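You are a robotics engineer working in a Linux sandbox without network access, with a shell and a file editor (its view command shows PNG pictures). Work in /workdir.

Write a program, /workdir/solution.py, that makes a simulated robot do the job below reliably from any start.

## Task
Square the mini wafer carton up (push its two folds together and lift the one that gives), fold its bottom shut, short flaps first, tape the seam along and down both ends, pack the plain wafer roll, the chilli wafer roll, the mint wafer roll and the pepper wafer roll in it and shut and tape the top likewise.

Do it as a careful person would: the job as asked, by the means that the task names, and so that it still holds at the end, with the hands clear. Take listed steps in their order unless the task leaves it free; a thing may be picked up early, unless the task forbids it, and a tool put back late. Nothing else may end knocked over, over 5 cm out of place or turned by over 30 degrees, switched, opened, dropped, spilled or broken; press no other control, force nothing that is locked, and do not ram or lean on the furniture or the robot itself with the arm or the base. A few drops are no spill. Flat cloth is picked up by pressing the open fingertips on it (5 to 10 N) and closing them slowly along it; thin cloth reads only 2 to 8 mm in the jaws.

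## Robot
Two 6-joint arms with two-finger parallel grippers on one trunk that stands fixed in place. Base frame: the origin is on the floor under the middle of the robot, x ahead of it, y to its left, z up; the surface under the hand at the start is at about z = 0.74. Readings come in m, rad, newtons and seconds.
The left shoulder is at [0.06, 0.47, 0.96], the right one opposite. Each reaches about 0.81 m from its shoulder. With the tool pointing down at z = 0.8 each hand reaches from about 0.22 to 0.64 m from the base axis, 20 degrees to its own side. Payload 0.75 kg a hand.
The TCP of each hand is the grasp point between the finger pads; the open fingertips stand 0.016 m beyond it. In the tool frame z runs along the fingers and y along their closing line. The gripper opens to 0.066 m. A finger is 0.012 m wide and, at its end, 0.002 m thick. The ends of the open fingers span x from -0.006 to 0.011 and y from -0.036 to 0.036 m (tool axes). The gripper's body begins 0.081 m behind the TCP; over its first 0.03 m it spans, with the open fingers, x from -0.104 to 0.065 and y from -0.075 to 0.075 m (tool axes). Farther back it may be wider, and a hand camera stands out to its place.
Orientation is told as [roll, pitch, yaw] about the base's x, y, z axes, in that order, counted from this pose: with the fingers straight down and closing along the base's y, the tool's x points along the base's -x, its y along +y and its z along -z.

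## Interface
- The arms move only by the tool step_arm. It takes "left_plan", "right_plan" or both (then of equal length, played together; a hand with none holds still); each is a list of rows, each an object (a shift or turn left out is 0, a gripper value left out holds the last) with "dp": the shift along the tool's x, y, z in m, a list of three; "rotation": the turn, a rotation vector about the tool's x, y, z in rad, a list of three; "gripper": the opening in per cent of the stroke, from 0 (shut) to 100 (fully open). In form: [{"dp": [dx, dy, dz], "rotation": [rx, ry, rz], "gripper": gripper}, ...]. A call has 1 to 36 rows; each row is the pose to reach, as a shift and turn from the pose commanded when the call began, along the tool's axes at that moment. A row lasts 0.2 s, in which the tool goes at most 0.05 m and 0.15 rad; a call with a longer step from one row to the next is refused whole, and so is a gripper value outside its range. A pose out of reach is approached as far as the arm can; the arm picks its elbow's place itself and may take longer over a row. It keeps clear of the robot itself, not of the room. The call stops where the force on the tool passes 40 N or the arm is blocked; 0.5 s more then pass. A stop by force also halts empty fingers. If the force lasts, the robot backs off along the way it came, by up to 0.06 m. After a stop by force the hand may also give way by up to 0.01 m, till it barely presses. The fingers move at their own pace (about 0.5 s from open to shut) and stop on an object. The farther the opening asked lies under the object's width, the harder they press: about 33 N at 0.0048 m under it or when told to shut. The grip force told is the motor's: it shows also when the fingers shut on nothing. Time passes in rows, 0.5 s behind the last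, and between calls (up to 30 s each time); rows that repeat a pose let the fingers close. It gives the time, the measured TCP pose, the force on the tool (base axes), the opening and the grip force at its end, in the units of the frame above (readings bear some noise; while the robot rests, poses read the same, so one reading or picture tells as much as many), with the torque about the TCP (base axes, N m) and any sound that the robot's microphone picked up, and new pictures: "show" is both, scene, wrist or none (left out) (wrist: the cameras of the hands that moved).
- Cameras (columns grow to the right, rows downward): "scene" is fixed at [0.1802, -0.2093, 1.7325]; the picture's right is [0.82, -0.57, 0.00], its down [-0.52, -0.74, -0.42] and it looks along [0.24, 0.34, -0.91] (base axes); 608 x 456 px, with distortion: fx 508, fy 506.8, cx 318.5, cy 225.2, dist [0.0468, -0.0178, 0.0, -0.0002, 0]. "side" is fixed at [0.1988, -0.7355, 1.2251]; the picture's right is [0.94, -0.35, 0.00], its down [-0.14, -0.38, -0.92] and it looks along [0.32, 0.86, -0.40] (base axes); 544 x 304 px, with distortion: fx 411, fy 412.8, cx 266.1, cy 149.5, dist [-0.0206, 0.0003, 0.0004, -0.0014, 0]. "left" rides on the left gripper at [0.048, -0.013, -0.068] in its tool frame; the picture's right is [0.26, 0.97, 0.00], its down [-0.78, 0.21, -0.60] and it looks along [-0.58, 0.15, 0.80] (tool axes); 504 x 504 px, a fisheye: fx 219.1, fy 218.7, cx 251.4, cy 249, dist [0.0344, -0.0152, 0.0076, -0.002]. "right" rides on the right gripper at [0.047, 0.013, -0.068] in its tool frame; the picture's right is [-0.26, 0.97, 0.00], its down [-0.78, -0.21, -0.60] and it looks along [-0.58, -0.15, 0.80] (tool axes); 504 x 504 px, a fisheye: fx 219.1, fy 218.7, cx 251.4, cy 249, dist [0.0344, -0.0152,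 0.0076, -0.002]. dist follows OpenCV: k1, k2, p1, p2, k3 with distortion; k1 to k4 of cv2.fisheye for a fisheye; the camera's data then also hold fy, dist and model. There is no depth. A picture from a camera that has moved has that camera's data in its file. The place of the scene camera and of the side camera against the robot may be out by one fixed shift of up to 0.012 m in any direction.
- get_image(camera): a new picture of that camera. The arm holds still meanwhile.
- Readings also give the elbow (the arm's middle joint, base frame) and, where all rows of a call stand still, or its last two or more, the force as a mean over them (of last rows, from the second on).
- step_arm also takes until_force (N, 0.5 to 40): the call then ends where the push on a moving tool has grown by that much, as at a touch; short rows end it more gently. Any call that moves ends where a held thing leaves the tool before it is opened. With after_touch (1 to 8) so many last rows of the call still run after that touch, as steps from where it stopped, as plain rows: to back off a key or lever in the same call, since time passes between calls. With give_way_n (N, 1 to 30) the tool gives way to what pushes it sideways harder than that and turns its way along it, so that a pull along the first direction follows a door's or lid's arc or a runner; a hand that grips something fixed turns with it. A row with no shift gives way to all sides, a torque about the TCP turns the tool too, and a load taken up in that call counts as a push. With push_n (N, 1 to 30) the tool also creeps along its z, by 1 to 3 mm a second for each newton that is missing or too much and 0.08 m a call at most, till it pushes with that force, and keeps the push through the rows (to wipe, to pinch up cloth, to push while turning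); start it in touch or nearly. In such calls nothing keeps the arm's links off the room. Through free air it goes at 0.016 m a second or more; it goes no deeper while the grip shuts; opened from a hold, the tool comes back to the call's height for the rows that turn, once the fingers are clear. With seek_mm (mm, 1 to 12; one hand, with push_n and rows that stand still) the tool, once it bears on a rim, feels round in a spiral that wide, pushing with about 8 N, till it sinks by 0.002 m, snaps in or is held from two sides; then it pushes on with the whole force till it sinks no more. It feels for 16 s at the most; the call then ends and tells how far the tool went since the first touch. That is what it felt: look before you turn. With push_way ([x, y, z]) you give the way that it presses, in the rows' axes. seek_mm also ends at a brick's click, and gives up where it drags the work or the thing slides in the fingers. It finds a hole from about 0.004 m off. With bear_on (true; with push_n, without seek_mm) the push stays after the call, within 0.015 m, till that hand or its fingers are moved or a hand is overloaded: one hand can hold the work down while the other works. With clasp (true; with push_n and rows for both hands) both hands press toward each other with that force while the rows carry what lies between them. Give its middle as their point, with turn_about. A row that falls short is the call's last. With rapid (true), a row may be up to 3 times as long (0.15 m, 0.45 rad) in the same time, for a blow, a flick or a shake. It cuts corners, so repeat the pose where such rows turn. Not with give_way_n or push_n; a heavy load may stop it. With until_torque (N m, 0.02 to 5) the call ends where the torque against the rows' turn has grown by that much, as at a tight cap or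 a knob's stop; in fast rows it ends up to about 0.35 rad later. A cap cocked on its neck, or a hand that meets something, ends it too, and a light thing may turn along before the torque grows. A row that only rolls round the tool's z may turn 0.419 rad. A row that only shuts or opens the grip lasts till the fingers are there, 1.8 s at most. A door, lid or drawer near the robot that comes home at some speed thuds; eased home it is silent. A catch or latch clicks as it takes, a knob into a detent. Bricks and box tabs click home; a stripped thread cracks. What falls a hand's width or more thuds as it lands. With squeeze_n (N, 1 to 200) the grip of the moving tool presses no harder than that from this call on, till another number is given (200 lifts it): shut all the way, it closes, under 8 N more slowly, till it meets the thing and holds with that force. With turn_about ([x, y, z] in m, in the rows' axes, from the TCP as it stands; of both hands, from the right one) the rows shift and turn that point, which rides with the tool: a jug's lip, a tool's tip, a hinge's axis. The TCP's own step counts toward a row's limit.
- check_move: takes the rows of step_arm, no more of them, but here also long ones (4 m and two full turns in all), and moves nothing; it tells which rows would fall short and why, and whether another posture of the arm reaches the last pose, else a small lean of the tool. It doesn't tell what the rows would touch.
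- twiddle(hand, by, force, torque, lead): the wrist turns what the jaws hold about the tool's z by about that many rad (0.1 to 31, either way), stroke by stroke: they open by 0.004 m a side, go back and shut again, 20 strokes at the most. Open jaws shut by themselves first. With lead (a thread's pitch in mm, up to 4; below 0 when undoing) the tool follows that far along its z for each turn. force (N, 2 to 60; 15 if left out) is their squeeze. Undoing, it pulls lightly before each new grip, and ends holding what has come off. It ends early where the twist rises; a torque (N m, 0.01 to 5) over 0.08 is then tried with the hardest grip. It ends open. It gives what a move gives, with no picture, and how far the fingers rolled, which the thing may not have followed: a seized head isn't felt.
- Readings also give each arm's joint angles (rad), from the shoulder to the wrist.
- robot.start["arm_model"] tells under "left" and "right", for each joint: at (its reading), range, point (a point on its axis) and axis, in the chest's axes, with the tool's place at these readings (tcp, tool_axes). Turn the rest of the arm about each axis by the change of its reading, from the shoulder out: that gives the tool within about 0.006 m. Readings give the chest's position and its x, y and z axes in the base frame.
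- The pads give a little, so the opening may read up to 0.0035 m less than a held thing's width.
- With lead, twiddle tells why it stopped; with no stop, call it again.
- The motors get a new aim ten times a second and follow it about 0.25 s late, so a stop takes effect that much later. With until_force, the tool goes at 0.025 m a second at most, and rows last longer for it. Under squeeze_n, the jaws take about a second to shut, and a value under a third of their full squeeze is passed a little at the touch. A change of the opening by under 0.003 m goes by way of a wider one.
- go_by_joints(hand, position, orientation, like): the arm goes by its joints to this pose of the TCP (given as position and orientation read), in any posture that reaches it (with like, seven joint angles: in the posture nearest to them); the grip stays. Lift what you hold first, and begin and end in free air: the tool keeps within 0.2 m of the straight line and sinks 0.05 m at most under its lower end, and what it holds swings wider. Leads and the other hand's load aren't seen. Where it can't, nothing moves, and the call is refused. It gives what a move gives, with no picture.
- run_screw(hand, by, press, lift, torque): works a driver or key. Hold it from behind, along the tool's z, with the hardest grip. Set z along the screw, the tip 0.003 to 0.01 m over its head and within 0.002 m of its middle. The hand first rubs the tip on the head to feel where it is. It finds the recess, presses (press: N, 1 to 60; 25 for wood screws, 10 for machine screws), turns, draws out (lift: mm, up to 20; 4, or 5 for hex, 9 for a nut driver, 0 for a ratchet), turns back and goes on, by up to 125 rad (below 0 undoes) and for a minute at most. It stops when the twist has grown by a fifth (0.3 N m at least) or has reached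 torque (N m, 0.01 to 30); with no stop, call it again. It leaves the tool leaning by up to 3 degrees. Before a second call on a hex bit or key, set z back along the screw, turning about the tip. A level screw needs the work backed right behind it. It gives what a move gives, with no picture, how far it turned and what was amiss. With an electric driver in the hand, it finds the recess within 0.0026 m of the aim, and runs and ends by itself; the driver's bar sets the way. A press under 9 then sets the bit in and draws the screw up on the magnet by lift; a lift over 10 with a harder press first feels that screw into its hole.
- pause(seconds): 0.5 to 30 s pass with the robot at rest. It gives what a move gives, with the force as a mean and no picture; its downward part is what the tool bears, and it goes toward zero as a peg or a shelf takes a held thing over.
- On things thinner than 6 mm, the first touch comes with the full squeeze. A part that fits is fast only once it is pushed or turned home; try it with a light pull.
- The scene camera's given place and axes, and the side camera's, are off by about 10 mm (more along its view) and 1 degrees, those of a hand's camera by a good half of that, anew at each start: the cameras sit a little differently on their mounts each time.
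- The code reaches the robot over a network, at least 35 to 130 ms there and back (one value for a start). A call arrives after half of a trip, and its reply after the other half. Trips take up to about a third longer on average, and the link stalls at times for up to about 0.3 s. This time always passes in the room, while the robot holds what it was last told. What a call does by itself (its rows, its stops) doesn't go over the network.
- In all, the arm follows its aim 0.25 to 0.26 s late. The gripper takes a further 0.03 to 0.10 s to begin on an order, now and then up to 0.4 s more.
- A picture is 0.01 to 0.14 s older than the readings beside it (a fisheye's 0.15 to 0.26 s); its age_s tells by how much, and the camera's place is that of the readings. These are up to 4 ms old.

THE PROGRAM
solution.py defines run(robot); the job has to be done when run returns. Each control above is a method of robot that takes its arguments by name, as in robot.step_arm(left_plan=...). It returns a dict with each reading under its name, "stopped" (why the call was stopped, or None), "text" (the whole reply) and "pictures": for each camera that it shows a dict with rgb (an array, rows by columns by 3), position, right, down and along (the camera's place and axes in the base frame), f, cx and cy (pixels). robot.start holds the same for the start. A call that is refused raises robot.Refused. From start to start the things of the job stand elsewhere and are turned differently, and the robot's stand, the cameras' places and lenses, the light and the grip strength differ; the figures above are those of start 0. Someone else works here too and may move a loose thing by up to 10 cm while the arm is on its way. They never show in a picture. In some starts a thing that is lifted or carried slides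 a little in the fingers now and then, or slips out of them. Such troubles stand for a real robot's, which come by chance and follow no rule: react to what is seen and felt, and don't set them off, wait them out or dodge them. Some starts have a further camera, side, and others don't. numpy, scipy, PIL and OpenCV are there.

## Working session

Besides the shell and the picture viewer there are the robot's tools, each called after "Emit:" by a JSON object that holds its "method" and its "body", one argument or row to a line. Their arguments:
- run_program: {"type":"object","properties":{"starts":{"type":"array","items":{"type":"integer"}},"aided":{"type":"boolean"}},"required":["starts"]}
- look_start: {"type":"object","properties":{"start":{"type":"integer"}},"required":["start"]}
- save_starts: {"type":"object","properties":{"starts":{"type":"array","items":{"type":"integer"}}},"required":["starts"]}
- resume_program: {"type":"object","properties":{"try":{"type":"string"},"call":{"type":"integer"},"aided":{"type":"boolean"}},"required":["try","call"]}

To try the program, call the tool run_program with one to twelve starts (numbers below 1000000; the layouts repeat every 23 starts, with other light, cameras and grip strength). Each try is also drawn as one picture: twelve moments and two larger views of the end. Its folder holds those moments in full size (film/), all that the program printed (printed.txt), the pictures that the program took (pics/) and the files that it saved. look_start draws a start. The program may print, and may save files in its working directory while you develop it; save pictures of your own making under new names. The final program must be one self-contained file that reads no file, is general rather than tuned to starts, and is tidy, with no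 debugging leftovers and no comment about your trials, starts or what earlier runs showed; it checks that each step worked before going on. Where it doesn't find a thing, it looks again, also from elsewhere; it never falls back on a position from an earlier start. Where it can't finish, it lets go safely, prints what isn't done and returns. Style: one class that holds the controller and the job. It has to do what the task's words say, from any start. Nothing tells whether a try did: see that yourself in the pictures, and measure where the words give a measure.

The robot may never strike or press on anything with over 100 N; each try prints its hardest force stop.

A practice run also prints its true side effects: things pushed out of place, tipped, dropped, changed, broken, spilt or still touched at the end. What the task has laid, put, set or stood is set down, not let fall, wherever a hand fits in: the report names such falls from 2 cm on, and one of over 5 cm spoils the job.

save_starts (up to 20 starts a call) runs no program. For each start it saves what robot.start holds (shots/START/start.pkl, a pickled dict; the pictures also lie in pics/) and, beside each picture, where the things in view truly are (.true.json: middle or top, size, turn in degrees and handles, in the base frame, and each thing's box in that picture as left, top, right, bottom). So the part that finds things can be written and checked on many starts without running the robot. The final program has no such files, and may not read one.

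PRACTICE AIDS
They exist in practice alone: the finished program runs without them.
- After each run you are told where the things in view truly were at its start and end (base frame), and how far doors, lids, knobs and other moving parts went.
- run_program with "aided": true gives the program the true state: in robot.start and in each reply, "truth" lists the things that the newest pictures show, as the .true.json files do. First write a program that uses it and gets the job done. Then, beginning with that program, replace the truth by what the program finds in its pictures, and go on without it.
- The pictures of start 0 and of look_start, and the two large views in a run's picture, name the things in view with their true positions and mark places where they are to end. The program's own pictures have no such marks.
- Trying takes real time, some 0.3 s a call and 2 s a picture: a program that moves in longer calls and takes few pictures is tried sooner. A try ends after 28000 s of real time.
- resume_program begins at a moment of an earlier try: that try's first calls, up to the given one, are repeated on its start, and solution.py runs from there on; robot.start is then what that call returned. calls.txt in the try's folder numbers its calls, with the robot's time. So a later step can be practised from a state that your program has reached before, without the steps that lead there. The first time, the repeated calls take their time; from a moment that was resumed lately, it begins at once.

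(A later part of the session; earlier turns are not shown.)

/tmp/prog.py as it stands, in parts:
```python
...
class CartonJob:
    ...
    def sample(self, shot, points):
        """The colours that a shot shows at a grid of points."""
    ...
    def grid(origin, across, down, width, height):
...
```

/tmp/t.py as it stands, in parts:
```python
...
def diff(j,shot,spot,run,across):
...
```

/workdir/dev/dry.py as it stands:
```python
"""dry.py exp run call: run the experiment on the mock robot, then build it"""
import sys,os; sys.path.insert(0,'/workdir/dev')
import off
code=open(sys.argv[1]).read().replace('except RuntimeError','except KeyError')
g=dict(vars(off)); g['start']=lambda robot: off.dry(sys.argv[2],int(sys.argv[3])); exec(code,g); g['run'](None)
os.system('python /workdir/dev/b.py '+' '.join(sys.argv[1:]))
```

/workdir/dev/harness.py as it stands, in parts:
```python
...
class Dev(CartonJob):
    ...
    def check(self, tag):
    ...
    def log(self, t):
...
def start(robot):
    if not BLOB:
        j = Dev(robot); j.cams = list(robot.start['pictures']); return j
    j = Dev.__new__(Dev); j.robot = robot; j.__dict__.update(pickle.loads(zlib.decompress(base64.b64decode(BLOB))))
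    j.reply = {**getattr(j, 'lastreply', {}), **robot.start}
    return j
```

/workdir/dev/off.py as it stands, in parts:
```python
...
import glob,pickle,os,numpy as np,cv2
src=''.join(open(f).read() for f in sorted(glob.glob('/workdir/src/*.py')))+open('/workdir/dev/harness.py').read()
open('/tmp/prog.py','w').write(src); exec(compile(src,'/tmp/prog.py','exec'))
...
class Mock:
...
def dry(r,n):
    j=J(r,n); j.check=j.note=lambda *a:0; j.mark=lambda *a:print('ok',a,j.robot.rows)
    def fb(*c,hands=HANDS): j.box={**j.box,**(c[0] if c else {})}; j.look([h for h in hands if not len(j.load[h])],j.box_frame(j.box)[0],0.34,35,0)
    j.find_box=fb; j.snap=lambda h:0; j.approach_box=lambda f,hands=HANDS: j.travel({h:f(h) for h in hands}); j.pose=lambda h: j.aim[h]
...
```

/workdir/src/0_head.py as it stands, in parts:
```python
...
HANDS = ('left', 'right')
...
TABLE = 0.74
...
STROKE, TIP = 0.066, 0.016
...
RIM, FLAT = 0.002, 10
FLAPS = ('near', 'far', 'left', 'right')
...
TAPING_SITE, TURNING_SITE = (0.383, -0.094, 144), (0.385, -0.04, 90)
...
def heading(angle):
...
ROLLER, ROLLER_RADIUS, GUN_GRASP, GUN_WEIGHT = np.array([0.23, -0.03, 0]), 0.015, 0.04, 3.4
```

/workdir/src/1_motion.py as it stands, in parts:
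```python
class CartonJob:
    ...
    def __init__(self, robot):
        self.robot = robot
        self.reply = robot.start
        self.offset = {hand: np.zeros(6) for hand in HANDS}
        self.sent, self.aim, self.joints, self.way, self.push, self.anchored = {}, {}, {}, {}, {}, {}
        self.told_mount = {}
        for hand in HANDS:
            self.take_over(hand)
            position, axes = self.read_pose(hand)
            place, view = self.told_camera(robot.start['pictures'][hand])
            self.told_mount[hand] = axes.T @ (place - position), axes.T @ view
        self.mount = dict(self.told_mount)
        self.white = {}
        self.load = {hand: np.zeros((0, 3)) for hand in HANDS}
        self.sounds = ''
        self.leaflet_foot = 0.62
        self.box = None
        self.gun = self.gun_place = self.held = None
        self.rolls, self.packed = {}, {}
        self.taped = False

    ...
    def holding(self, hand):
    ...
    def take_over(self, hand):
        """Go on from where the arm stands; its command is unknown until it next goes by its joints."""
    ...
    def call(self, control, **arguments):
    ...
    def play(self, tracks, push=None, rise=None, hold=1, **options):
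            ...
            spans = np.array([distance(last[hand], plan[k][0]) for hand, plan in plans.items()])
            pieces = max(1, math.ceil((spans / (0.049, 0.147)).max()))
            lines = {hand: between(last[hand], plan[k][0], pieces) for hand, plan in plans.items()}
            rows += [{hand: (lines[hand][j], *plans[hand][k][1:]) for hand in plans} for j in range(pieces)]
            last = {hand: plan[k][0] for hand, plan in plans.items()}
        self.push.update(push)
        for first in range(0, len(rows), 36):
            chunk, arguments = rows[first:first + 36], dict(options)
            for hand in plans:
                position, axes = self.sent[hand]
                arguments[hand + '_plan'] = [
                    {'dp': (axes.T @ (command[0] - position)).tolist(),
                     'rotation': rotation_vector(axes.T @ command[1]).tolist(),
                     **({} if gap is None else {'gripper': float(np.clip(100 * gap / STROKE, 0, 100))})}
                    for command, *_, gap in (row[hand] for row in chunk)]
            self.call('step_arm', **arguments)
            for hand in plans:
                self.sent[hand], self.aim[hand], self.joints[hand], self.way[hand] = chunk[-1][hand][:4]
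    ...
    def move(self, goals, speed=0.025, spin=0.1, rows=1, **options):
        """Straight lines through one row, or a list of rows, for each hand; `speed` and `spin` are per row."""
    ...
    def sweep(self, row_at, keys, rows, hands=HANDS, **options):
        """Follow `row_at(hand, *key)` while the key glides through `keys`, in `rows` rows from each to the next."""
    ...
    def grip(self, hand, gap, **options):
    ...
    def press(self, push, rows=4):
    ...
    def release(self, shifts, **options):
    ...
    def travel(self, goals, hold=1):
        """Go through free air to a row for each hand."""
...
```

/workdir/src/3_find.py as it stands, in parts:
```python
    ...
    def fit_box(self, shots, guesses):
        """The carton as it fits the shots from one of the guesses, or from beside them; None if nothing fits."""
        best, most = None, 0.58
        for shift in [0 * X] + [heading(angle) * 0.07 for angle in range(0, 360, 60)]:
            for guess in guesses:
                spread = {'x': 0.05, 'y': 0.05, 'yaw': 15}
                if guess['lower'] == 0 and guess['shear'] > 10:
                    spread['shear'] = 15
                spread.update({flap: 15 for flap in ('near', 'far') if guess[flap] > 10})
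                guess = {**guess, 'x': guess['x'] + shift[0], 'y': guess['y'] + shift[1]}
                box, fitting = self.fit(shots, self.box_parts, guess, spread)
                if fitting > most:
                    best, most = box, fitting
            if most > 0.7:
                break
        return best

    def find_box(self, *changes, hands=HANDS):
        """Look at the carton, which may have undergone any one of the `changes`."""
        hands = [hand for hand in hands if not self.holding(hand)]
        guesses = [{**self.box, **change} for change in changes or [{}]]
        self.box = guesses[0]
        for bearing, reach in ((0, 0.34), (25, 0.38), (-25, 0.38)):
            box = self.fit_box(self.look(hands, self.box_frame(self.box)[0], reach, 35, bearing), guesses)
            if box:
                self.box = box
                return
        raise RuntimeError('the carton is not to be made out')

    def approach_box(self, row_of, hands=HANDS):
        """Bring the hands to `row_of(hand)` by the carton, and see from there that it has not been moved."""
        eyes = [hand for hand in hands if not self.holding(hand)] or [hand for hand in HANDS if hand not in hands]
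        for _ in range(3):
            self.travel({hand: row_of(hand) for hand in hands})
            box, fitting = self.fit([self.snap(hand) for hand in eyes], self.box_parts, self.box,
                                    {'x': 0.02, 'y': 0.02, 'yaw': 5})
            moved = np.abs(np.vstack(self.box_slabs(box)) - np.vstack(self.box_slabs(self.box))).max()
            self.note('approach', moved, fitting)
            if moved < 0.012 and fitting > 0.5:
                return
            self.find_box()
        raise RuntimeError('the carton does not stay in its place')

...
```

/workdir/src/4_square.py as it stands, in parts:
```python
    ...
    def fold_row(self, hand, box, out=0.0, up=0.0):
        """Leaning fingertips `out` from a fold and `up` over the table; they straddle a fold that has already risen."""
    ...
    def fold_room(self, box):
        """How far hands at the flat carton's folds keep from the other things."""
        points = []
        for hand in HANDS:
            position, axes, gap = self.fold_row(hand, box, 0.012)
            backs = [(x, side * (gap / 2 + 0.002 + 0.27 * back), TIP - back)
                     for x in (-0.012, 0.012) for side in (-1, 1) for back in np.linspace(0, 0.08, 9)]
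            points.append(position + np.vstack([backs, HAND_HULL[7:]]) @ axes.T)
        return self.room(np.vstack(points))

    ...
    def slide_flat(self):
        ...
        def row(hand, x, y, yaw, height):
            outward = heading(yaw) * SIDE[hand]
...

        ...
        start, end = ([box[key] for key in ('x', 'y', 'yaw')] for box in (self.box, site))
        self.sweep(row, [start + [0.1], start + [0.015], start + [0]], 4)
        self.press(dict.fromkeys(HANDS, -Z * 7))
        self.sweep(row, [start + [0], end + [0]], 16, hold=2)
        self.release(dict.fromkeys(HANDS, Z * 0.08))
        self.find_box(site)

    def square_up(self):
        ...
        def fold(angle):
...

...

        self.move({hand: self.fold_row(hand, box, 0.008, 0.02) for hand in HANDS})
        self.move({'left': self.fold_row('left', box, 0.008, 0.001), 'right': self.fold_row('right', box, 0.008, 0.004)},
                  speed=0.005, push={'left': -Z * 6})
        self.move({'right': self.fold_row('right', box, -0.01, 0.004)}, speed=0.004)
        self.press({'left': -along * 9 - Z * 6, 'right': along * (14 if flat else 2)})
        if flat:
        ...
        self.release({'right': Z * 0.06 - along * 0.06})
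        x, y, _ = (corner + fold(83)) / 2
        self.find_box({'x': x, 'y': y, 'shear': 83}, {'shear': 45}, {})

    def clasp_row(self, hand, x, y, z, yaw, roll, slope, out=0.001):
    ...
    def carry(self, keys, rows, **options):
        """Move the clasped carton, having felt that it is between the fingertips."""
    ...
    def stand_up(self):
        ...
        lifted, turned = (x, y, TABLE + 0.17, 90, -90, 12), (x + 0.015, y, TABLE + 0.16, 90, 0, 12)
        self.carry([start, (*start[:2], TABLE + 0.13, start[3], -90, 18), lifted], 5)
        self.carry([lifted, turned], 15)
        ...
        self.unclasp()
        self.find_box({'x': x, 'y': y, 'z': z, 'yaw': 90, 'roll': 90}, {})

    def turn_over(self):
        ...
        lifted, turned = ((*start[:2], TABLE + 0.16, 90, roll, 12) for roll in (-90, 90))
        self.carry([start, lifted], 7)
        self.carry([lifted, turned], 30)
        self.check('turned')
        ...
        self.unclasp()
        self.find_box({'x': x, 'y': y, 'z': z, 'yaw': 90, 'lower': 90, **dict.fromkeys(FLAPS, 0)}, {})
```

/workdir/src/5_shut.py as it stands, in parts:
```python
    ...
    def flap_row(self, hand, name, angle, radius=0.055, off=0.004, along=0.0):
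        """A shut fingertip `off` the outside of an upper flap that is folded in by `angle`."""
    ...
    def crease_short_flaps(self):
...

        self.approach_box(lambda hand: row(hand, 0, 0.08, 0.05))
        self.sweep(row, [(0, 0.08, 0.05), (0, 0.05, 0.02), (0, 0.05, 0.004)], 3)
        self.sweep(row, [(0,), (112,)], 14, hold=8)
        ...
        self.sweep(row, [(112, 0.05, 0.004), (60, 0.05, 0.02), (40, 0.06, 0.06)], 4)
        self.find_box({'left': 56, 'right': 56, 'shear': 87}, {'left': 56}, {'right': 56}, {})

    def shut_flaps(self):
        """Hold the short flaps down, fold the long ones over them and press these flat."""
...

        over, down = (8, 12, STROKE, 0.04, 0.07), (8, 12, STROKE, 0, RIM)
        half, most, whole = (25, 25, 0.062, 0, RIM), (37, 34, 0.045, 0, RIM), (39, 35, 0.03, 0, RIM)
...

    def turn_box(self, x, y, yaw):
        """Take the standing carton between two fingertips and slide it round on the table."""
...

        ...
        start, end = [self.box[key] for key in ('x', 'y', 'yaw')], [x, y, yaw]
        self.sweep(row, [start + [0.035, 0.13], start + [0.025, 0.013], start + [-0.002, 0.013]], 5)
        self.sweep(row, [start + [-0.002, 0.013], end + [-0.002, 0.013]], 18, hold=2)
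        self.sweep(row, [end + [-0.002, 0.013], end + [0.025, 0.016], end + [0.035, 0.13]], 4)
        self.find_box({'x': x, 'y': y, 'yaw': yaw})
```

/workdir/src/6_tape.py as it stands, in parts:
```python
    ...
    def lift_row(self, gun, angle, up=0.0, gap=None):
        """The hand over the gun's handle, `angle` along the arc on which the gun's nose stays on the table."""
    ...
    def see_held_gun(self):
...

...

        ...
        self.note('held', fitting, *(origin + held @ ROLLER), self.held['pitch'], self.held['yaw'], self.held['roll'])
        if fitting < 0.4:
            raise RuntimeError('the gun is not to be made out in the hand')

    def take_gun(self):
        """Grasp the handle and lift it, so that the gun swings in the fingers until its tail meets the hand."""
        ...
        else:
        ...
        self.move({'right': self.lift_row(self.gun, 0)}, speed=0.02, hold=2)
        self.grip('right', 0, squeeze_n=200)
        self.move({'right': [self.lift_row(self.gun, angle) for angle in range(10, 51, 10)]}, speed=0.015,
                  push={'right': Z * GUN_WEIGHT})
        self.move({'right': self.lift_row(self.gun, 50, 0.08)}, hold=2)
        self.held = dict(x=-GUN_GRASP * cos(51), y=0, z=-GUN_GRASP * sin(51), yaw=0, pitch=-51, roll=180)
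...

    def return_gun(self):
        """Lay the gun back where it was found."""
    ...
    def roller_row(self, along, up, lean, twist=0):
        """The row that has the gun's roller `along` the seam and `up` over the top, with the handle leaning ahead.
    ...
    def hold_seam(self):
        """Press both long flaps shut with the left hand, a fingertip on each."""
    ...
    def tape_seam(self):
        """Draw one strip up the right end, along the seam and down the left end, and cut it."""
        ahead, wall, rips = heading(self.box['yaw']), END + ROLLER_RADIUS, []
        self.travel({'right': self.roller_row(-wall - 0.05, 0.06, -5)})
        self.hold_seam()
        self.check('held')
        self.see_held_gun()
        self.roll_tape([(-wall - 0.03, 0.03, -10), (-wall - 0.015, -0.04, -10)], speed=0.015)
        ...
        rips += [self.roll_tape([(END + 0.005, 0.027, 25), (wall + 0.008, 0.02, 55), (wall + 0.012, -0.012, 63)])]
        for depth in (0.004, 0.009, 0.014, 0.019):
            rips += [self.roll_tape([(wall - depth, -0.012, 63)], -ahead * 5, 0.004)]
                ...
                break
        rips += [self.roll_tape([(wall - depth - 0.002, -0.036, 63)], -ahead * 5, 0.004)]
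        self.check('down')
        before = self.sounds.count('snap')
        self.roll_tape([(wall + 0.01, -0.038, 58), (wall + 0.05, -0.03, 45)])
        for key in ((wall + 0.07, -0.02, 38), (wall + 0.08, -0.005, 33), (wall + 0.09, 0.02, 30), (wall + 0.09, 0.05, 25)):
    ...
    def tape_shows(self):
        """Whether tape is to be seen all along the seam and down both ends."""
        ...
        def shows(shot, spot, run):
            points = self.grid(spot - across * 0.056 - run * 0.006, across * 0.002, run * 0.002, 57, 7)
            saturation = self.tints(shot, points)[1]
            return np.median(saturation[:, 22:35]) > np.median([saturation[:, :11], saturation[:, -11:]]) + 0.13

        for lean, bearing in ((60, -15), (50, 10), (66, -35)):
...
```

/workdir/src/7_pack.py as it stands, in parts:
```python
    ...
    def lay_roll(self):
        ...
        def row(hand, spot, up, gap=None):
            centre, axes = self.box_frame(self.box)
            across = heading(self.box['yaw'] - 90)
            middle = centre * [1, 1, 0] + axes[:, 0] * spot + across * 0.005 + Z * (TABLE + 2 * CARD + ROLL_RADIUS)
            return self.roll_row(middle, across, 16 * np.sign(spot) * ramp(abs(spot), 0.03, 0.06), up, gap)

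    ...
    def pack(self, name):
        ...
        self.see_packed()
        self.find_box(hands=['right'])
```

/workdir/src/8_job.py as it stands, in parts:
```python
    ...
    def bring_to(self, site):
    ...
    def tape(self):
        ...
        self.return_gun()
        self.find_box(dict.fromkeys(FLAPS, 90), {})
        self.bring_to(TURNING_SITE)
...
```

```bash
cd /workdir && cp -r src /tmp/src_085 && python - <<'E'
import re
def sub(f,a,b,n=1):
    s=open(f).read(); assert s.count(a)>=1,(f,a); open(f,'w').write(s.replace(a,b) if n==0 else s.replace(a,b,n))
sub('src/1_motion.py',"""                for hand in plans:
                    self.take_over(hand)""","""                for hand in HANDS:
                    self.take_over(hand)""")
# expected outcomes
sub('src/0_head.py',"        self.box = None\n","        self.box, self.outcomes = None, []\n")
sub('src/3_find.py','''    def find_box(self, *changes, hands=HANDS):
        """Look at the carton, which may have undergone any one of the `changes`."""
        hands = [hand for hand in hands if not self.holding(hand)]
        guesses = [{**self.box, **change} for change in changes or [{}]]
        self.box = guesses[0]
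''','''    def expect(self, *changes):
        """Note what may become of the carton, the likeliest first."""
        self.outcomes = [{**self.box, **change} for change in changes]

    def find_box(self, hands=HANDS):
        """Look at the carton, and tell which of the expected outcomes has come about."""
        hands, guesses = [hand for hand in hands if not self.holding(hand)], self.outcomes or [self.box]
        self.box = guesses[0]
''')
sub('src/3_find.py',"""                self.box = box
                return""","""                self.box, self.outcomes = box, []
                return""")
sub('src/3_find.py',"if guess[flap] > 10})","if 10 < guess[flap] < 90})")
f='src/4_square.py'
sub(f,"""        self.sweep(row, [start + [0.1], start + [0.015], start + [0]], 4)
""","""        self.expect(site, {})
        self.sweep(row, [start + [0.1], start + [0.015], start + [0]], 4)
""")
sub(f,"self.find_box(site)","self.find_box()")
sub(f,"""        self.move({hand: self.fold_row(hand, box, 0.008, 0.02) for hand in HANDS})
""","""        self.expect(*({'shear': angle, **dict(zip('xy', (corner + fold(angle)) / 2))} for angle in (83, 45)), {})
        self.move({hand: self.fold_row(hand, box, 0.008, 0.02) for hand in HANDS})
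""")
sub(f,"""        x, y, _ = (corner + fold(83)) / 2
        self.find_box({'x': x, 'y': y, 'shear': 83}, {'shear': 45}, {})
""","""        self.find_box()
""")
sub(f,"self.press({'left': -along * 9 - Z * 6, 'right': along * (14 if flat else 2)})","self.press({'left': -along * 4 - Z * 2, 'right': along * (14 if flat else 2)})")
sub(f,"""        self.carry([start, (*start[:2], TABLE + 0.13""","""        self.expect({'x': x, 'y': y, 'z': z, 'yaw': 90, 'roll': 90}, {})
        self.carry([start, (*start[:2], TABLE + 0.13""")
sub(f,"self.find_box({'x': x, 'y': y, 'z': z, 'yaw': 90, 'roll': 90}, {})","self.find_box()")
sub(f,"""        self.carry([start, lifted], 7)
""","""        self.expect({'x': x, 'y': y, 'z': z, 'yaw': 90, 'lower': 90, **dict.fromkeys(FLAPS, 0)}, {})
        self.carry([start, lifted], 7)
""")
sub(f,"self.find_box({'x': x, 'y': y, 'z': z, 'yaw': 90, 'lower': 90, **dict.fromkeys(FLAPS, 0)}, {})","self.find_box()")
f='src/5_shut.py'
sub(f,"""        self.sweep(row, [(0, 0.08, 0.05), (0, 0.05, 0.02)""","""        self.expect({'left': 56, 'right': 56, 'shear': 87}, {'left': 56}, {'right': 56}, {})
        self.sweep(row, [(0, 0.08, 0.05), (0, 0.05, 0.02)""")
sub(f,"self.find_box({'left': 56, 'right': 56, 'shear': 87}, {'left': 56}, {'right': 56}, {})","self.find_box()")
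s=open(f).read()
a=s.index("        over, down = (8, 12"); b=s.index("    def turn_box")
s=s[:a]+'''        def near(angle, radius, off):
            return self.flap_row('left', 'near', angle, radius, off, -0.065)

        def far(angle, radius, off):
            return self.flap_row('right', 'far', angle, radius, off, -0.085)

        over, down = (8, 12, STROKE, 0.04, 0.07), (8, 12, STROKE, 0, RIM)
        half, most, whole = (25, 25, 0.062, 0, RIM), (37, 34, 0.045, 0, RIM), (39, 35, 0.03, 0, RIM)
        outcomes = [{'near': a, 'far': b, 'left': 87, 'right': 87} for a, b in ((52, 52), (15, 45), (45, 15))] + [{}]
        self.approach_box(lambda hand: row(hand, *over))
        self.expect(*outcomes)
        self.sweep(row, [over, (8, 12, STROKE, 0.005, 0.03), down], 5)
        self.press(dict.fromkeys(HANDS, -Z * 11))
        self.check('short')
        self.sweep(row, [down, half, most, whole], 4, ['right'])
        self.check('far')
        self.release({'left': heading(self.box['yaw']) * 0.06 + Z * 0.09})
        self.move({'left': [near(0, 0.11, 0.03), near(0, 0.06, 0.025)]})
        self.move({'left': [near(angle, 0.06, 0.005) for angle in (0, 20, 40)]}, 0.008)
        self.check('near40')
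        self.move({'left': [near(angle, 0.055, 0.003) for angle in (65, 90)]}, 0.008, push={'left': -Z * 12})
        self.check('near90')
        self.sweep(row, [whole, most, half], 3, ['right'], push={'right': 0 * Z})
        self.sweep(row, [half, (25, 25, 0.062, 0.06, 0.045), (25, 25, 0.062, 0.06, 0.12)], 4, ['right'])
        self.expect({**outcomes[0], 'near': 90, 'far': 30}, *outcomes[1:])
        self.find_box(['right'])
        self.expect(*outcomes)
        if self.box['near'] < 90:
            raise RuntimeError('the near flap is not down')
        self.travel({'right': far(25, 0.11, 0.03)})
        self.move({'right': far(25, 0.058, 0.012)})
        self.move({'right': [far(angle, 0.055, 0.004) for angle in (35, 50, 70, 90)]}, 0.008, push={'right': -Z * 9})
        self.check('both')
        self.call('pause', seconds=10)
        self.release(dict.fromkeys(HANDS, Z * 0.1))
        self.find_box()

'''+s[b:]
open(f,'w').write(s)
sub(f,"""        self.sweep(row, [start + [0.035, 0.13], start""","""        self.expect({'x': x, 'y': y, 'yaw': yaw}, {})
        self.sweep(row, [start + [0.035, 0.13], start""")
sub(f,"self.find_box({'x': x, 'y': y, 'yaw': yaw})","self.find_box()")
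f='src/6_tape.py'
sub(f,"""        self.grip('right', 0, squeeze_n=200)
        self.move({'right': [self.lift_row(self.gun, angle) for angle in range(10, 51, 10)]}, speed=0.015,
                  push={'right': Z * GUN_WEIGHT})
""","""        self.grip('right', 0, squeeze_n=18)
        self.move({'right': [self.lift_row(self.gun, angle) for angle in range(10, 51, 10)]}, speed=0.015,
                  push={'right': Z * GUN_WEIGHT})
        self.grip('right', 0, squeeze_n=200)
""")
sub(f,"""        if fitting < 0.4:
            raise RuntimeError('the gun is not to be made out in the hand')""","""        if fitting < 0.5 or self.held['pitch'] > -42:
            raise RuntimeError('the gun does not sit well in the hand')""")
sub(f,"""        for depth in (0.004, 0.009, 0.014, 0.019):""","""        for depth in (0.007, 0.012, 0.017):""")
sub(f,"[(wall - depth - 0.002, -0.036, 63)], -ahead * 5, 0.004)]","[(wall - depth - 0.005, -0.02, 63), (wall - depth - 0.005, -0.042, 63)], -ahead * 5, 0.004)]")
sub(f,"(wall + 0.01, -0.038, 58)","(wall + 0.01, -0.042, 58)")
sub(f,"""        self.travel({'right': self.roller_row(-wall - 0.05, 0.06, -5)})
        self.hold_seam()
""","""        self.travel({'right': self.roller_row(-wall - 0.05, 0.06, -5)})
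        self.hold_seam()
        self.expect(dict.fromkeys(FLAPS, 90), {})
""")
sub(f,"""            points = self.grid(spot - across * 0.056 - run * 0.006, across * 0.002, run * 0.002, 57, 7)
            saturation = self.tints(shot, points)[1]
            return np.median(saturation[:, 22:35]) > np.median([saturation[:, :11], saturation[:, -11:]]) + 0.13
""","""            points = self.grid(spot - across * 0.056 - run * 0.004, across * 0.002, run * 0.002, 57, 5)
            tints = np.diff(np.log(self.sample(shot, points) + 8.0), axis=-1)
            middle, *sides = (np.median(tints[:, first:first + 11], axis=(0, 1)) for first in (23, 0, 46))
            return np.linalg.norm(sides - middle, axis=1).min() > 0.05
""")
sub('src/8_job.py',"self.find_box(dict.fromkeys(FLAPS, 90), {})","self.find_box()")
sub('src/7_pack.py',"self.find_box(hands=['right'])","self.find_box(['right'])")
sub('dev/harness.py',"    j.reply = {**getattr","    j.outcomes = getattr(j, 'outcomes', [])\n    j.reply = {**getattr")
sub('dev/off.py',"def fb(*c,hands=HANDS): j.box={**j.box,**(c[0] if c else {})}; ","def fb(hands=HANDS): j.box=(j.outcomes or [j.box])[0]; j.outcomes=[]; ")
E
cat > dev/x.py <<'E'
def run(robot):
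    j=start(robot); j.verbose=True
    try:
        j.shut_flaps()
        j.verbose=False; j.checking=False
        j.bring_to(TAPING_SITE); j.verbose=True; j.take_gun(); j.checking=True; j.tape_seam(); j.verbose=False; j.return_gun(); j.find_box(); j.bring_to(TURNING_SITE); print(j.tape_shows())
    except RuntimeError as e: print('FAILED',e)
E
python dev/dry.py dev/x.py 085_start9 91 2>&1 | tail -5
```

```text
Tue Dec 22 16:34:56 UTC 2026
/workdir/runs/085_start9
ok ('turning the carton',) 236
ok ('turning the carton',) 767
FAILED 'rgb'Traceback (most recent call last):
  File "<stdin>", line 8, in <module>
  File "<stdin>", line 3, in sub
AssertionError: ('src/0_head.py', '        self.box = None\n')
```

```bash
cd /workdir && cat > dev/sub.py <<'E'
import glob
def sub(a,b,count=1):
    """replace a by b in whichever src/dev file holds it"""
    fs=[f for f in sorted(glob.glob('/workdir/src/*.py'))+['/workdir/dev/harness.py','/workdir/dev/off.py'] if a in open(f).read()]
    if len(fs)!=1 or (count and open(fs[0]).read().count(a)!=count): print('!!! NO UNIQUE MATCH',fs,a[:90]); return
    s=open(fs[0]).read(); open(fs[0],'w').write(s.replace(a,b))
def span(a,b,new):
    """replace from the start of a up to the start of b"""
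    fs=[f for f in sorted(glob.glob('/workdir/src/*.py')) if a in open(f).read()]
    if len(fs)!=1: print('!!! NO UNIQUE MATCH',fs,a[:90]); return
    s=open(fs[0]).read(); i=s.index(a); k=s.index(b,i+1) if b else len(s); open(fs[0],'w').write(s[:i]+new+s[k:])
E
PYTHONPATH=dev python - <<'E'
from sub import *
sub("        self.box = None\n","        self.box, self.outcomes = None, []\n")
sub('''    def find_box(self, *changes, hands=HANDS):
        """Look at the carton, which may have undergone any one of the `changes`."""
        hands = [hand for hand in hands if not self.holding(hand)]
        guesses = [{**self.box, **change} for change in changes or [{}]]
        self.box = guesses[0]
''','''    def expect(self, *changes):
        """Note what may become of the carton, the likeliest first."""
        self.outcomes = [{**self.box, **change} for change in changes]

    def find_box(self, hands=HANDS):
        """Look at the carton, and tell which of the expected outcomes has come about."""
        hands, guesses = [hand for hand in hands if not self.holding(hand)], self.outcomes or [self.box]
        self.box = guesses[0]
''')
sub("""                self.box = box
                return""","""                self.box, self.outcomes = box, []
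                return""")
sub("if guess[flap] > 10})","if 10 < guess[flap] < 90})")
sub("""        self.sweep(row, [start + [0.1], start + [0.015], start + [0]], 4)
""","""        self.expect(site, {})
        self.sweep(row, [start + [0.1], start + [0.015], start + [0]], 4)
""")
sub("self.find_box(site)","self.find_box()")
sub("""        self.move({hand: self.fold_row(hand, box, 0.008, 0.02) for hand in HANDS})
""","""        self.expect(*({'shear': angle, **dict(zip('xy', (corner + fold(angle)) / 2))} for angle in (83, 45)), {})
        self.move({hand: self.fold_row(hand, box, 0.008, 0.02) for hand in HANDS})
""")
sub("""        x, y, _ = (corner + fold(83)) / 2
        self.find_box({'x': x, 'y': y, 'shear': 83}, {'shear': 45}, {})
""","""        self.find_box()
""")
sub("self.press({'left': -along * 9 - Z * 6, 'right': along * (14 if flat else 2)})","self.press({'left': -along * 4 - Z * 2, 'right': along * (14 if flat else 2)})")
sub("""        self.carry([start, (*start[:2], TABLE + 0.13""","""        self.expect({'x': x, 'y': y, 'z': z, 'yaw': 90, 'roll': 90}, {})
        self.carry([start, (*start[:2], TABLE + 0.13""")
sub("self.find_box({'x': x, 'y': y, 'z': z, 'yaw': 90, 'roll': 90}, {})","self.find_box()")
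sub("""        self.carry([start, lifted], 7)
""","""        self.expect({'x': x, 'y': y, 'z': z, 'yaw': 90, 'lower': 90, **dict.fromkeys(FLAPS, 0)}, {})
        self.carry([start, lifted], 7)
""")
sub("self.find_box({'x': x, 'y': y, 'z': z, 'yaw': 90, 'lower': 90, **dict.fromkeys(FLAPS, 0)}, {})","self.find_box()")
sub("""        self.sweep(row, [(0, 0.08, 0.05), (0, 0.05, 0.02)""","""        self.expect({'left': 56, 'right': 56, 'shear': 87}, {'left': 56}, {'right': 56}, {})
        self.sweep(row, [(0, 0.08, 0.05), (0, 0.05, 0.02)""")
sub("self.find_box({'left': 56, 'right': 56, 'shear': 87}, {'left': 56}, {'right': 56}, {})","self.find_box()")
span("        over, down = (8, 12","    def turn_box",'''        def near(angle, radius, off):
            return self.flap_row('left', 'near', angle, radius, off, -0.065)

        def far(angle, radius, off):
            return self.flap_row('right', 'far', angle, radius, off, -0.085)

        over, down = (8, 12, STROKE, 0.04, 0.07), (8, 12, STROKE, 0, RIM)
        half, most, whole = (25, 25, 0.062, 0, RIM), (37, 34, 0.045, 0, RIM), (39, 35, 0.03, 0, RIM)
        outcomes = [{'near': a, 'far': b, 'left': 87, 'right': 87} for a, b in ((52, 52), (15, 45), (45, 15))] + [{}]
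        self.approach_box(lambda hand: row(hand, *over))
        self.expect(*outcomes)
        self.sweep(row, [over, (8, 12, STROKE, 0.005, 0.03), down], 5)
        self.press(dict.fromkeys(HANDS, -Z * 11))
        self.check('short')
        self.sweep(row, [down, half, most, whole], 4, ['right'])
        self.check('far')
        self.release({'left': heading(self.box['yaw']) * 0.06 + Z * 0.09})
        self.move({'left': [near(0, 0.11, 0.03), near(0, 0.06, 0.025)]})
        self.move({'left': [near(angle, 0.06, 0.005) for angle in (0, 20, 40)]}, 0.008)
        self.check('near40')
        self.move({'left': [near(angle, 0.055, 0.003) for angle in (65, 90)]}, 0.008, push={'left': -Z * 12})
        self.check('near90')
        self.sweep(row, [whole, most, half], 3, ['right'], push={'right': 0 * Z})
        self.sweep(row, [half, (25, 25, 0.062, 0.06, 0.045), (25, 25, 0.062, 0.06, 0.12)], 4, ['right'])
        self.expect({**outcomes[0], 'near': 90, 'far': 30}, *outcomes[1:])
        self.find_box(['right'])
        self.expect(*outcomes)
        if self.box['near'] < 90:
            raise RuntimeError('the near flap is not down')
        self.travel({'right': far(25, 0.11, 0.03)})
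        self.move({'right': far(25, 0.058, 0.012)})
        self.move({'right': [far(angle, 0.055, 0.004) for angle in (35, 50, 70, 90)]}, 0.008, push={'right': -Z * 9})
        self.check('both')
        self.call('pause', seconds=10)
        self.release(dict.fromkeys(HANDS, Z * 0.1))
        self.find_box()

''')
sub("""        self.sweep(row, [start + [0.035, 0.13], start""","""        self.expect({'x': x, 'y': y, 'yaw': yaw}, {})
        self.sweep(row, [start + [0.035, 0.13], start""")
sub("self.find_box({'x': x, 'y': y, 'yaw': yaw})","self.find_box()")
sub("""        self.grip('right', 0, squeeze_n=200)
        self.move({'right': [self.lift_row(self.gun, angle) for angle in range(10, 51, 10)]}, speed=0.015,
                  push={'right': Z * GUN_WEIGHT})
""","""        self.grip('right', 0, squeeze_n=18)
        self.move({'right': [self.lift_row(self.gun, angle) for angle in range(10, 51, 10)]}, speed=0.015,
                  push={'right': Z * GUN_WEIGHT})
        self.grip('right', 0, squeeze_n=200)
""")
sub("""        if fitting < 0.4:
            raise RuntimeError('the gun is not to be made out in the hand')""","""        if fitting < 0.5 or self.held['pitch'] > -42:
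            raise RuntimeError('the gun does not sit well in the hand')""")
sub("""        for depth in (0.004, 0.009, 0.014, 0.019):""","""        for depth in (0.007, 0.012, 0.017):""")
sub("[(wall - depth - 0.002, -0.036, 63)], -ahead * 5, 0.004)]","[(wall - depth - 0.005, -0.02, 63), (wall - depth - 0.005, -0.042, 63)], -ahead * 5, 0.004)]")
sub("(wall + 0.01, -0.038, 58)","(wall + 0.01, -0.042, 58)")
sub("""        self.hold_seam()
""","""        self.hold_seam()
        self.expect(dict.fromkeys(FLAPS, 90), {})
""")
sub("""            points = self.grid(spot - across * 0.056 - run * 0.006, across * 0.002, run * 0.002, 57, 7)
            saturation = self.tints(shot, points)[1]
            return np.median(saturation[:, 22:35]) > np.median([saturation[:, :11], saturation[:, -11:]]) + 0.13
""","""            points = self.grid(spot - across * 0.056 - run * 0.004, across * 0.002, run * 0.002, 57, 5)
            tints = np.diff(np.log(self.sample(shot, points) + 8.0), axis=-1)
            middle, *sides = (np.median(tints[:, first:first + 11], axis=(0, 1)) for first in (23, 0, 46))
            return np.linalg.norm(sides - middle, axis=1).min() > 0.05
""")
sub("self.find_box(dict.fromkeys(FLAPS, 90), {})","self.find_box()")
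sub("self.find_box(hands=['right'])","self.find_box(['right'])")
sub("    j.reply = {**getattr","    j.outcomes = getattr(j, 'outcomes', [])\n    j.reply = {**getattr")
sub("def fb(*c,hands=HANDS): j.box={**j.box,**(c[0] if c else {})}; ","j.tape_shows=lambda:True\n    def fb(hands=HANDS): j.box=(j.outcomes or [j.box])[0]; j.outcomes=[]; ")
E
python dev/dry.py dev/x.py 085_start9 91 2>&1 | tail -5
```

```text
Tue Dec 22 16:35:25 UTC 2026
/workdir/runs/085_start9
ok ('turning the carton',) 238
ok ('turning the carton',) 775
True
```

Emit:
{"method": "resume_program", "body": {
  "try": "085_start9",
  "call": 91,
  "aided": true
}}

```text
start 9: the program ran to its end; ended at 222 s after 22 calls; force stops 0; side effects: mixed case front bottom is still touched; picture: runs/086_start9/film.png
truly, at the start (base frame, m): mini wafer carton middle [0.365, 0.032, 0.742], turned -90.0 degrees; plain wafer roll middle [0.25, 0.27, 0.765], turned -88.0 degrees; mini wafer carton inside top [0.33, 0.032, 0.816], turned -90.0 degrees; chilli wafer roll middle [0.336, 0.262, 0.765], turned -93.0 degrees; mint wafer roll middle [0.422, 0.27, 0.765], turned -89.0 degrees; pepper wafer roll middle [0.508, 0.262, 0.765], turned -92.0 degrees; mini wafer carton front bottom flap middle [0.287, 0.032, 0.742], turned to 0.0 degrees (shut 90.0, open 0.0); mini wafer carton left bottom flap middle [0.291, 0.08, 0.748], turned to 0.0 degrees (shut 90.0, open 0.0); mini wafer carton left wall middle [0.365, 0.08, 0.748], turned to 2.0 degrees (shut 90.0, open 0.0); mini wafer carton back bottom flap middle [0.287, -0.112, 0.751], turned to 0.0 degrees (shut 90.0, open 0.0); mini wafer carton back wall middle [0.365, -0.112, 0.751], turned to 178.0 degrees (shut 90.0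, open 0.0); mini wafer carton front top flap middle [0.443, 0.032, 0.742], turned to 0.0 degrees (shut 90.0, open 0.0); mini wafer carton left top flap middle [0.439, 0.08, 0.748], turned to 0.0 degrees (shut 90.0, open 0.0); mini wafer carton right bottom flap middle [0.291, -0.16, 0.744], turned to -0.0 degrees (shut 90.0, open 0.0); mini wafer carton right wall middle [0.365, -0.16, 0.744], turned to 2.0 degrees (shut 90.0, open 0.0); mini wafer carton back top flap middle [0.443, -0.112, 0.751], turned to 0.0 degrees (shut 90.0, open 0.0)
truly, at the end (base frame, m): mini wafer carton middle [0.306, -0.048, 0.854], turned -92.0 degrees; plain wafer roll middle [0.25, 0.27, 0.765], turned -88.0 degrees; mini wafer carton inside top [0.38, -0.051, 0.889], turned -92.0 degrees; chilli wafer roll middle [0.336, 0.262, 0.765], turned -93.0 degrees; mint wafer roll middle [0.422, 0.27, 0.765], turned -89.0 degrees; pepper wafer roll middle [0.508, 0.262, 0.765], turned -92.0 degrees; mini wafer carton right bottom flap middle [0.378, -0.138, 0.891], turned to 90.0 degrees (shut 90.0, open 0.0); mini wafer carton front bottom flap middle [0.343, -0.05, 0.894], turned to 90.3 degrees (shut 90.0, open 0.0); mini wafer carton right wall middle [0.375, -0.175, 0.854], turned to 88.4 degrees (shut 90.0, open 0.0); mini wafer carton back bottom flap middle [0.434, -0.058, 0.925], turned to 33.7 degrees (shut 90.0, open 0.0); mini wafer carton back wall middle [0.455, -0.058, 0.854], turned to 91.6 degrees (shut 90.0, open 0.0); mini wafer carton left bottom flap middle [0.383, 0.031, 0.891], turned to 90.0 degrees (shut 90.0, open 0.0); mini wafer carton front top flap middle [0.305, -0.048, 0.776], turned to -1.3 degrees (shut 90.0, open 0.0); mini wafer carton right top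 flap middle [0.375, -0.175, 0.78], turned to -0.0 degrees (shut 90.0, open 0.0); mini wafer carton back top flap middle [0.453, -0.058, 0.776], turned to 2.6 degrees (shut 90.0, open 0.0); mini wafer carton left wall middle [0.386, 0.068, 0.854], turned to 88.3 degrees (shut 90.0, open 0.0)
truly, parts that move: mini wafer carton front bottom flap turns from 90 (shut) to 0 (open) degrees: 0 at the start, 0 to 90.3 on the way, 90.3 at the end; mini wafer carton left bottom flap turns from 90 (shut) to 0 (open) degrees: 0 at the start, 0 to 107.1 on the way, 90 at the end; mini wafer carton left wall turns from 90 (shut) to 0 (open) degrees: 2 at the start, 2 to 135 on the way, 88.3 at the end; mini wafer carton back bottom flap turns from 90 (shut) to 0 (open) degrees: 0 at the start, -0.1 to 60.6 on the way, 33.7 at the end; mini wafer carton back wall turns from 90 (shut) to 0 (open) degrees: 178 at the start, 45 to 178 on the way, 91.6 at the end; mini wafer carton front top flap turns from 90 (shut) to 0 (open) degrees: 0 at the start, -1.3 to 3 on the way, -1.3 at the end; mini wafer carton left top flap turns from 90 (shut) to 0 (open) degrees: 0 at the start, 0 to 0 on the way, 0 at the end; mini wafer carton right bottom flap turns from 90 (shut) to 0 (open) degrees: -0 at the start, -0 to 106.1 on the way, 90 at the end
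#94 approach 0.002 0.789
#95 shut_flaps |l 340,38,884 e=0,-1,3 F=-2,2,6 g=0/25 |r 432,-129,899 e=1,1,6 F=0,-2,6 g=65/0 
#96 shut_flaps |l 340,38,884 e=0,-1,3 F=0,0,22 g=0/26 |r 434,-130,899 e=2,0,5 F=4,-1,22 g=65/0 
#98 short wall 88 bot -0/-0/107/100 top 1/?/0/-0 c=373,-54,854 yaw -90 tilt 90 
#99 shut_flaps |r 407,-128,908 e=4,-0,6 F=4,5,20 g=29/0 
#101 far wall 87 bot -0/58/107/92 top 3/?/0/-0 c=372,-54,854 yaw -90 tilt 90 
#102 shut_flaps |l 338,101,968 e=-2,1,-2 F=2,-3,0 g=0/26 
#103 shut_flaps |l 269,-111,953 e=-1,-0,-2 F=-1,0,2 g=0/26 
#104 shut_flaps |l 315,-118,947 e=-14,-6,3 F=-8,5,3 g=0/25 
#106 near40 wall 88 bot 22/60/87/92 top 2/-0/?/-0 c=374,-55,855 yaw -91 tilt 90 
#107 shut_flaps |l 330,-116,902 e=-19,-5,4 F=-8,4,23 g=0/26 
#109 near90 wall 89 bot 80/61/89/92 top 2/-1/?/-0 c=376,-54,854 yaw -92 tilt 90 
#110 shut_flaps |r 426,-127,915 e=6,-2,6 F=-2,-2,6 g=61/0 
#111 shut_flaps |r 420,-186,1023 e=0,-1,-3 F=-1,-0,-3 g=62/0 
#113 box 375,-50 yaw 89 roll 90 sh 88 fl 76,33,87,87 fit 0.79,0.76,0.79,0.34 || wall 88 bot 90/34/90/90 top -1/3/?/-0 c=380,-53,854 yaw -92 tilt 90
FAILED the near flap is not down
```

```bash
cd /workdir && PYTHONPATH=dev python - <<'E'
from sub import *
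sub("""        self.move({'left': [near(angle, 0.06, 0.005) for angle in (0, 20, 40)]}, 0.008)
""","""        self.move({'left': [near(angle, 0.06, 0.005) for angle in (0, 20, 40)]}, 0.008, push={'left': across * 7})
""")
sub("""for angle in (65, 90)]}, 0.008, push={'left': -Z * 12})""","""for angle in (65, 90)]}, 0.008,
                  push={'left': across * 3 - Z * 12})""")
sub("""        outcomes = [{'near': a,""","""        across = heading(self.box['yaw'] - 90)
        outcomes = [{'near': a,""")
sub("if self.box['near'] < 90:","if self.box['near'] < 65:")
E
python dev/dry.py dev/x.py 085_start9 91 2>&1 | tail -3
```

```text
ok ('turning the carton',) 238
ok ('turning the carton',) 775
True
```

Emit:
{"method": "resume_program", "body": {
  "try": "085_start9",
  "call": 91,
  "aided": true
}}

```text
start 9: the program ran to its end; ended at 407 s after 111 calls; force stops 0; side effects: none; picture: runs/087_start9/film.png
truly, at the start (base frame, m): mini wafer carton middle [0.365, 0.032, 0.742], turned -90.0 degrees; plain wafer roll middle [0.25, 0.27, 0.765], turned -88.0 degrees; mini wafer carton inside top [0.33, 0.032, 0.816], turned -90.0 degrees; chilli wafer roll middle [0.336, 0.262, 0.765], turned -93.0 degrees; mint wafer roll middle [0.422, 0.27, 0.765], turned -89.0 degrees; pepper wafer roll middle [0.508, 0.262, 0.765], turned -92.0 degrees; mini wafer carton front bottom flap middle [0.287, 0.032, 0.742], turned to 0.0 degrees (shut 90.0, open 0.0); mini wafer carton left bottom flap middle [0.291, 0.08, 0.748], turned to 0.0 degrees (shut 90.0, open 0.0); mini wafer carton left wall middle [0.365, 0.08, 0.748], turned to 2.0 degrees (shut 90.0, open 0.0); mini wafer carton back bottom flap middle [0.287, -0.112, 0.751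], turned to 0.0 degrees (shut 90.0, open 0.0); mini wafer carton back wall middle [0.365, -0.112, 0.751], turned to 178.0 degrees (shut 90.0, open 0.0); mini wafer carton front top flap middle [0.443, 0.032, 0.742], turned to 0.0 degrees (shut 90.0, open 0.0); mini wafer carton left top flap middle [0.439, 0.08, 0.748], turned to 0.0 degrees (shut 90.0, open 0.0); mini wafer carton right bottom flap middle [0.291, -0.16, 0.744], turned to -0.0 degrees (shut 90.0, open 0.0); mini wafer carton right wall middle [0.365, -0.16, 0.744], turned to 2.0 degrees (shut 90.0, open 0.0); mini wafer carton back top flap middle [0.443, -0.112, 0.751], turned to 0.0 degrees (shut 90.0, open 0.0)
truly, at the end (base frame, m): mini wafer carton middle [0.31, -0.042, 0.854], turned -89.0 degrees; plain wafer roll middle [0.25, 0.27, 0.765], turned -88.0 degrees; mini wafer carton inside top [0.384, -0.04, 0.889], turned -89.0 degrees; chilli wafer roll middle [0.336, 0.262, 0.765], turned -93.0 degrees; mint wafer roll middle [0.422, 0.27, 0.765], turned -89.0 degrees; pepper wafer roll middle [0.508, 0.262, 0.765], turned -92.0 degrees; mini wafer carton right wall middle [0.386, -0.163, 0.854], turned to 89.3 degrees (shut 90.0, open 0.0); mini wafer carton right bottom flap middle [0.386, -0.126, 0.891], turned to 89.9 degrees (shut 90.0, open 0.0); mini wafer carton left wall middle [0.382, 0.081, 0.854], turned to 89.3 degrees (shut 90.0, open 0.0); mini wafer carton left bottom flap middle [0.382, 0.044, 0.891], turned to 89.9 degrees (shut 90.0, open 0.0); mini wafer carton right top flap middle [0.386, -0.163, 0.78], turned to -0.0 degrees (shut 90.0, open 0.0); mini wafer carton left top flap middle [0.382, 0.081, 0.78], turned to 0.0 degrees (shut 90.0, open 0.0); red tape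 gun middle [0.395, -0.384, 0.769], turned 4.0 degrees; mini wafer carton back bottom flap middle [0.421, -0.041, 0.894], turned to 90.2 degrees (shut 90.0, open 0.0); mini wafer carton front bottom flap middle [0.347, -0.041, 0.895], turned to 90.2 degrees (shut 90.0, open 0.0); mini wafer carton back wall middle [0.458, -0.041, 0.854], turned to 90.7 degrees (shut 90.0, open 0.0)
truly, parts that move: mini wafer carton front bottom flap turns from 90 (shut) to 0 (open) degrees: 0 at the start, 0 to 90.4 on the way, 90.2 at the end; mini wafer carton left bottom flap turns from 90 (shut) to 0 (open) degrees: 0 at the start, 0 to 107.2 on the way, 89.9 at the end; mini wafer carton left wall turns from 90 (shut) to 0 (open) degrees: 2 at the start, 2 to 89.4 on the way, 89.3 at the end; mini wafer carton back bottom flap turns from 90 (shut) to 0 (open) degrees: 0 at the start, -0.1 to 90.3 on the way, 90.2 at the end; mini wafer carton back wall turns from 90 (shut) to 0 (open) degrees: 178 at the start, 90.6 to 178 on the way, 90.7 at the end; mini wafer carton front top flap turns from 90 (shut) to 0 (open) degrees: 0 at the start, 0 to 4.1 on the way, 1.5 at the end; mini wafer carton left top flap turns from 90 (shut) to 0 (open) degrees: 0 at the start, 0 to 0 on the way, 0 at the end; mini wafer carton right bottom flap turns from 90 (shut) to 0 (open) degrees: -0 at the start, -0 to 100.1 on the way, 89.9 at the end
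-1/0/? c=384,-100,854 yaw -37 tilt 90 roller -197,5,63 est -190,-0,60 g=21.8/32
#151 held 0.846 0.135 0.031 0.146 -50.067 0.413 179.195
#152 tape_seam |r 567,-208,1029 e=1,-1,-6 F=4,2,-4 g=22/33 
#153 tape_seam |r 552,-194,1032 e=-3,4,-3 F=9,0,-2 g=22/32 
#154 tape_seam |r 552,-196,1034 e=-2,2,-3 F=3,-2,-7 g=22/33 
#155 tape_seam |r 553,-196,1036 e=-2,2,-3 F=4,-3,-6 g=22/33 heard: rip
#156 tape_seam |r 554,-196,1066 e=-1,3,-4 F=2,-4,-7 g=22/33 heard: rip
#158 up wall 89 bot 90/90/90/90 top 2/-2/0/? c=384,-100,854 yaw -37 tilt 90 roller -147,2,-8 est -120,-4,-3 g=22.5/33
#159 tape_seam |r 537,-184,1098 e=1,1,-5 F=7,3,-2 g=22/33 
#160 held 0.804 0.136 0.029 0.147 -50.172 -0.456 180.038
#161 tape_seam |r 536,-184,1086 e=-1,0,-5 F=3,0,3 g=22/33 heard: rip
#162 tape_seam |r 430,-107,1096 e=1,-2,-3 F=4,3,5 g=22/33 heard: rip, rip, rip
#164 half wall 89 bot 90/90/90/90 top 2/-1/0/? c=384,-100,854 yaw -37 tilt 90 roller -19,7,16 est -15,4,12 g=21.8/33
#165 hold_edge |l 331,-57,947 e=-2,1,-2 F=1,-4,1 g=33/0 
#166 hold_edge |l 332,22,978 e=-1,0,-0 F=2,-4,1 g=0/26 
#167 hold_edge |l 415,-48,915 e=-1,-0,-2 F=-4,3,1 g=0/26 
#168 hold_edge |l 413,-47,897 e=-3,1,-4 F=2,-1,20 g=0/26 
#169 tape_seam |r 254,24,1092 e=-1,-1,-3 F=-0,-5,-1 g=22/33 heard: rip, rip, rip
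#171 top wall 89 bot 90/90/90/90 top ?/-1/0/? c=385,-98,854 yaw -37 tilt 90 roller 113,5,17 est 115,4,14 g=21.8/33
#172 tape_seam |r 146,103,996 e=-3,-1,-1 F=2,-8,-6 g=22/33 
#173 tape_seam |r 167,91,994 e=2,-2,-3 F=-5,10,-4 g=22/33 
#174 tape_seam |r 168,88,994 e=-1,-1,-3 F=-6,10,-5 g=22/34 heard: rip
#175 tape_seam |r 171,85,965 e=-1,-1,-1 F=-4,3,-3 g=22/33 heard: rip
#177 down wall 89 bot 90/90/90/90 top ?/-1/0/? c=385,-98,854 yaw -37 tilt 90 roller 133,7,-59 est 126,4,-48 g=22.4/33
#178 tape_seam |r 152,101,1017 e=-1,-0,-4 F=0,1,-7 g=22/33 
#179 tape_seam |r 151,103,1040 e=-1,2,-4 F=-1,4,-6 g=22/33 heard: snap
#179 rips 10 0.012 [1, 1, 0, 1, 3, 3, 0, 0, 1, 1] 11 snap 1 (0.2086, -0.02, 38)
#180 tape_seam |r 204,64,1150 e=-2,2,-4 F=0,2,-5 g=22/33 
#181 tape_seam |l 416,5,978 e=0,2,-3 F=4,-4,-1 g=0/25 
#183 tape_seam |r 528,-180,1163 e=-1,-2,-2 F=-6,-2,-8 g=22/32 
#190 box 382,-94 yaw 143 roll 90 sh 89 fl 90,90,90,90 fit 0.77,0.74 || wall 89 bot 90/90/90/90 top 2/-1/?/-0 c=385,-98,854 yaw -37 tilt 90
#193 approach 0.001 0.756
#199 box 380,-38 yaw 92 roll 90 sh 90 fl 90,90,90,90 fit 0.71,0.15 || wall 89 bot 90/90/90/90 top ?/-1/0/-0 c=384,-42,854 yaw -89 tilt 90
== turning the carton #199 t=404
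#202 bare []
True
```

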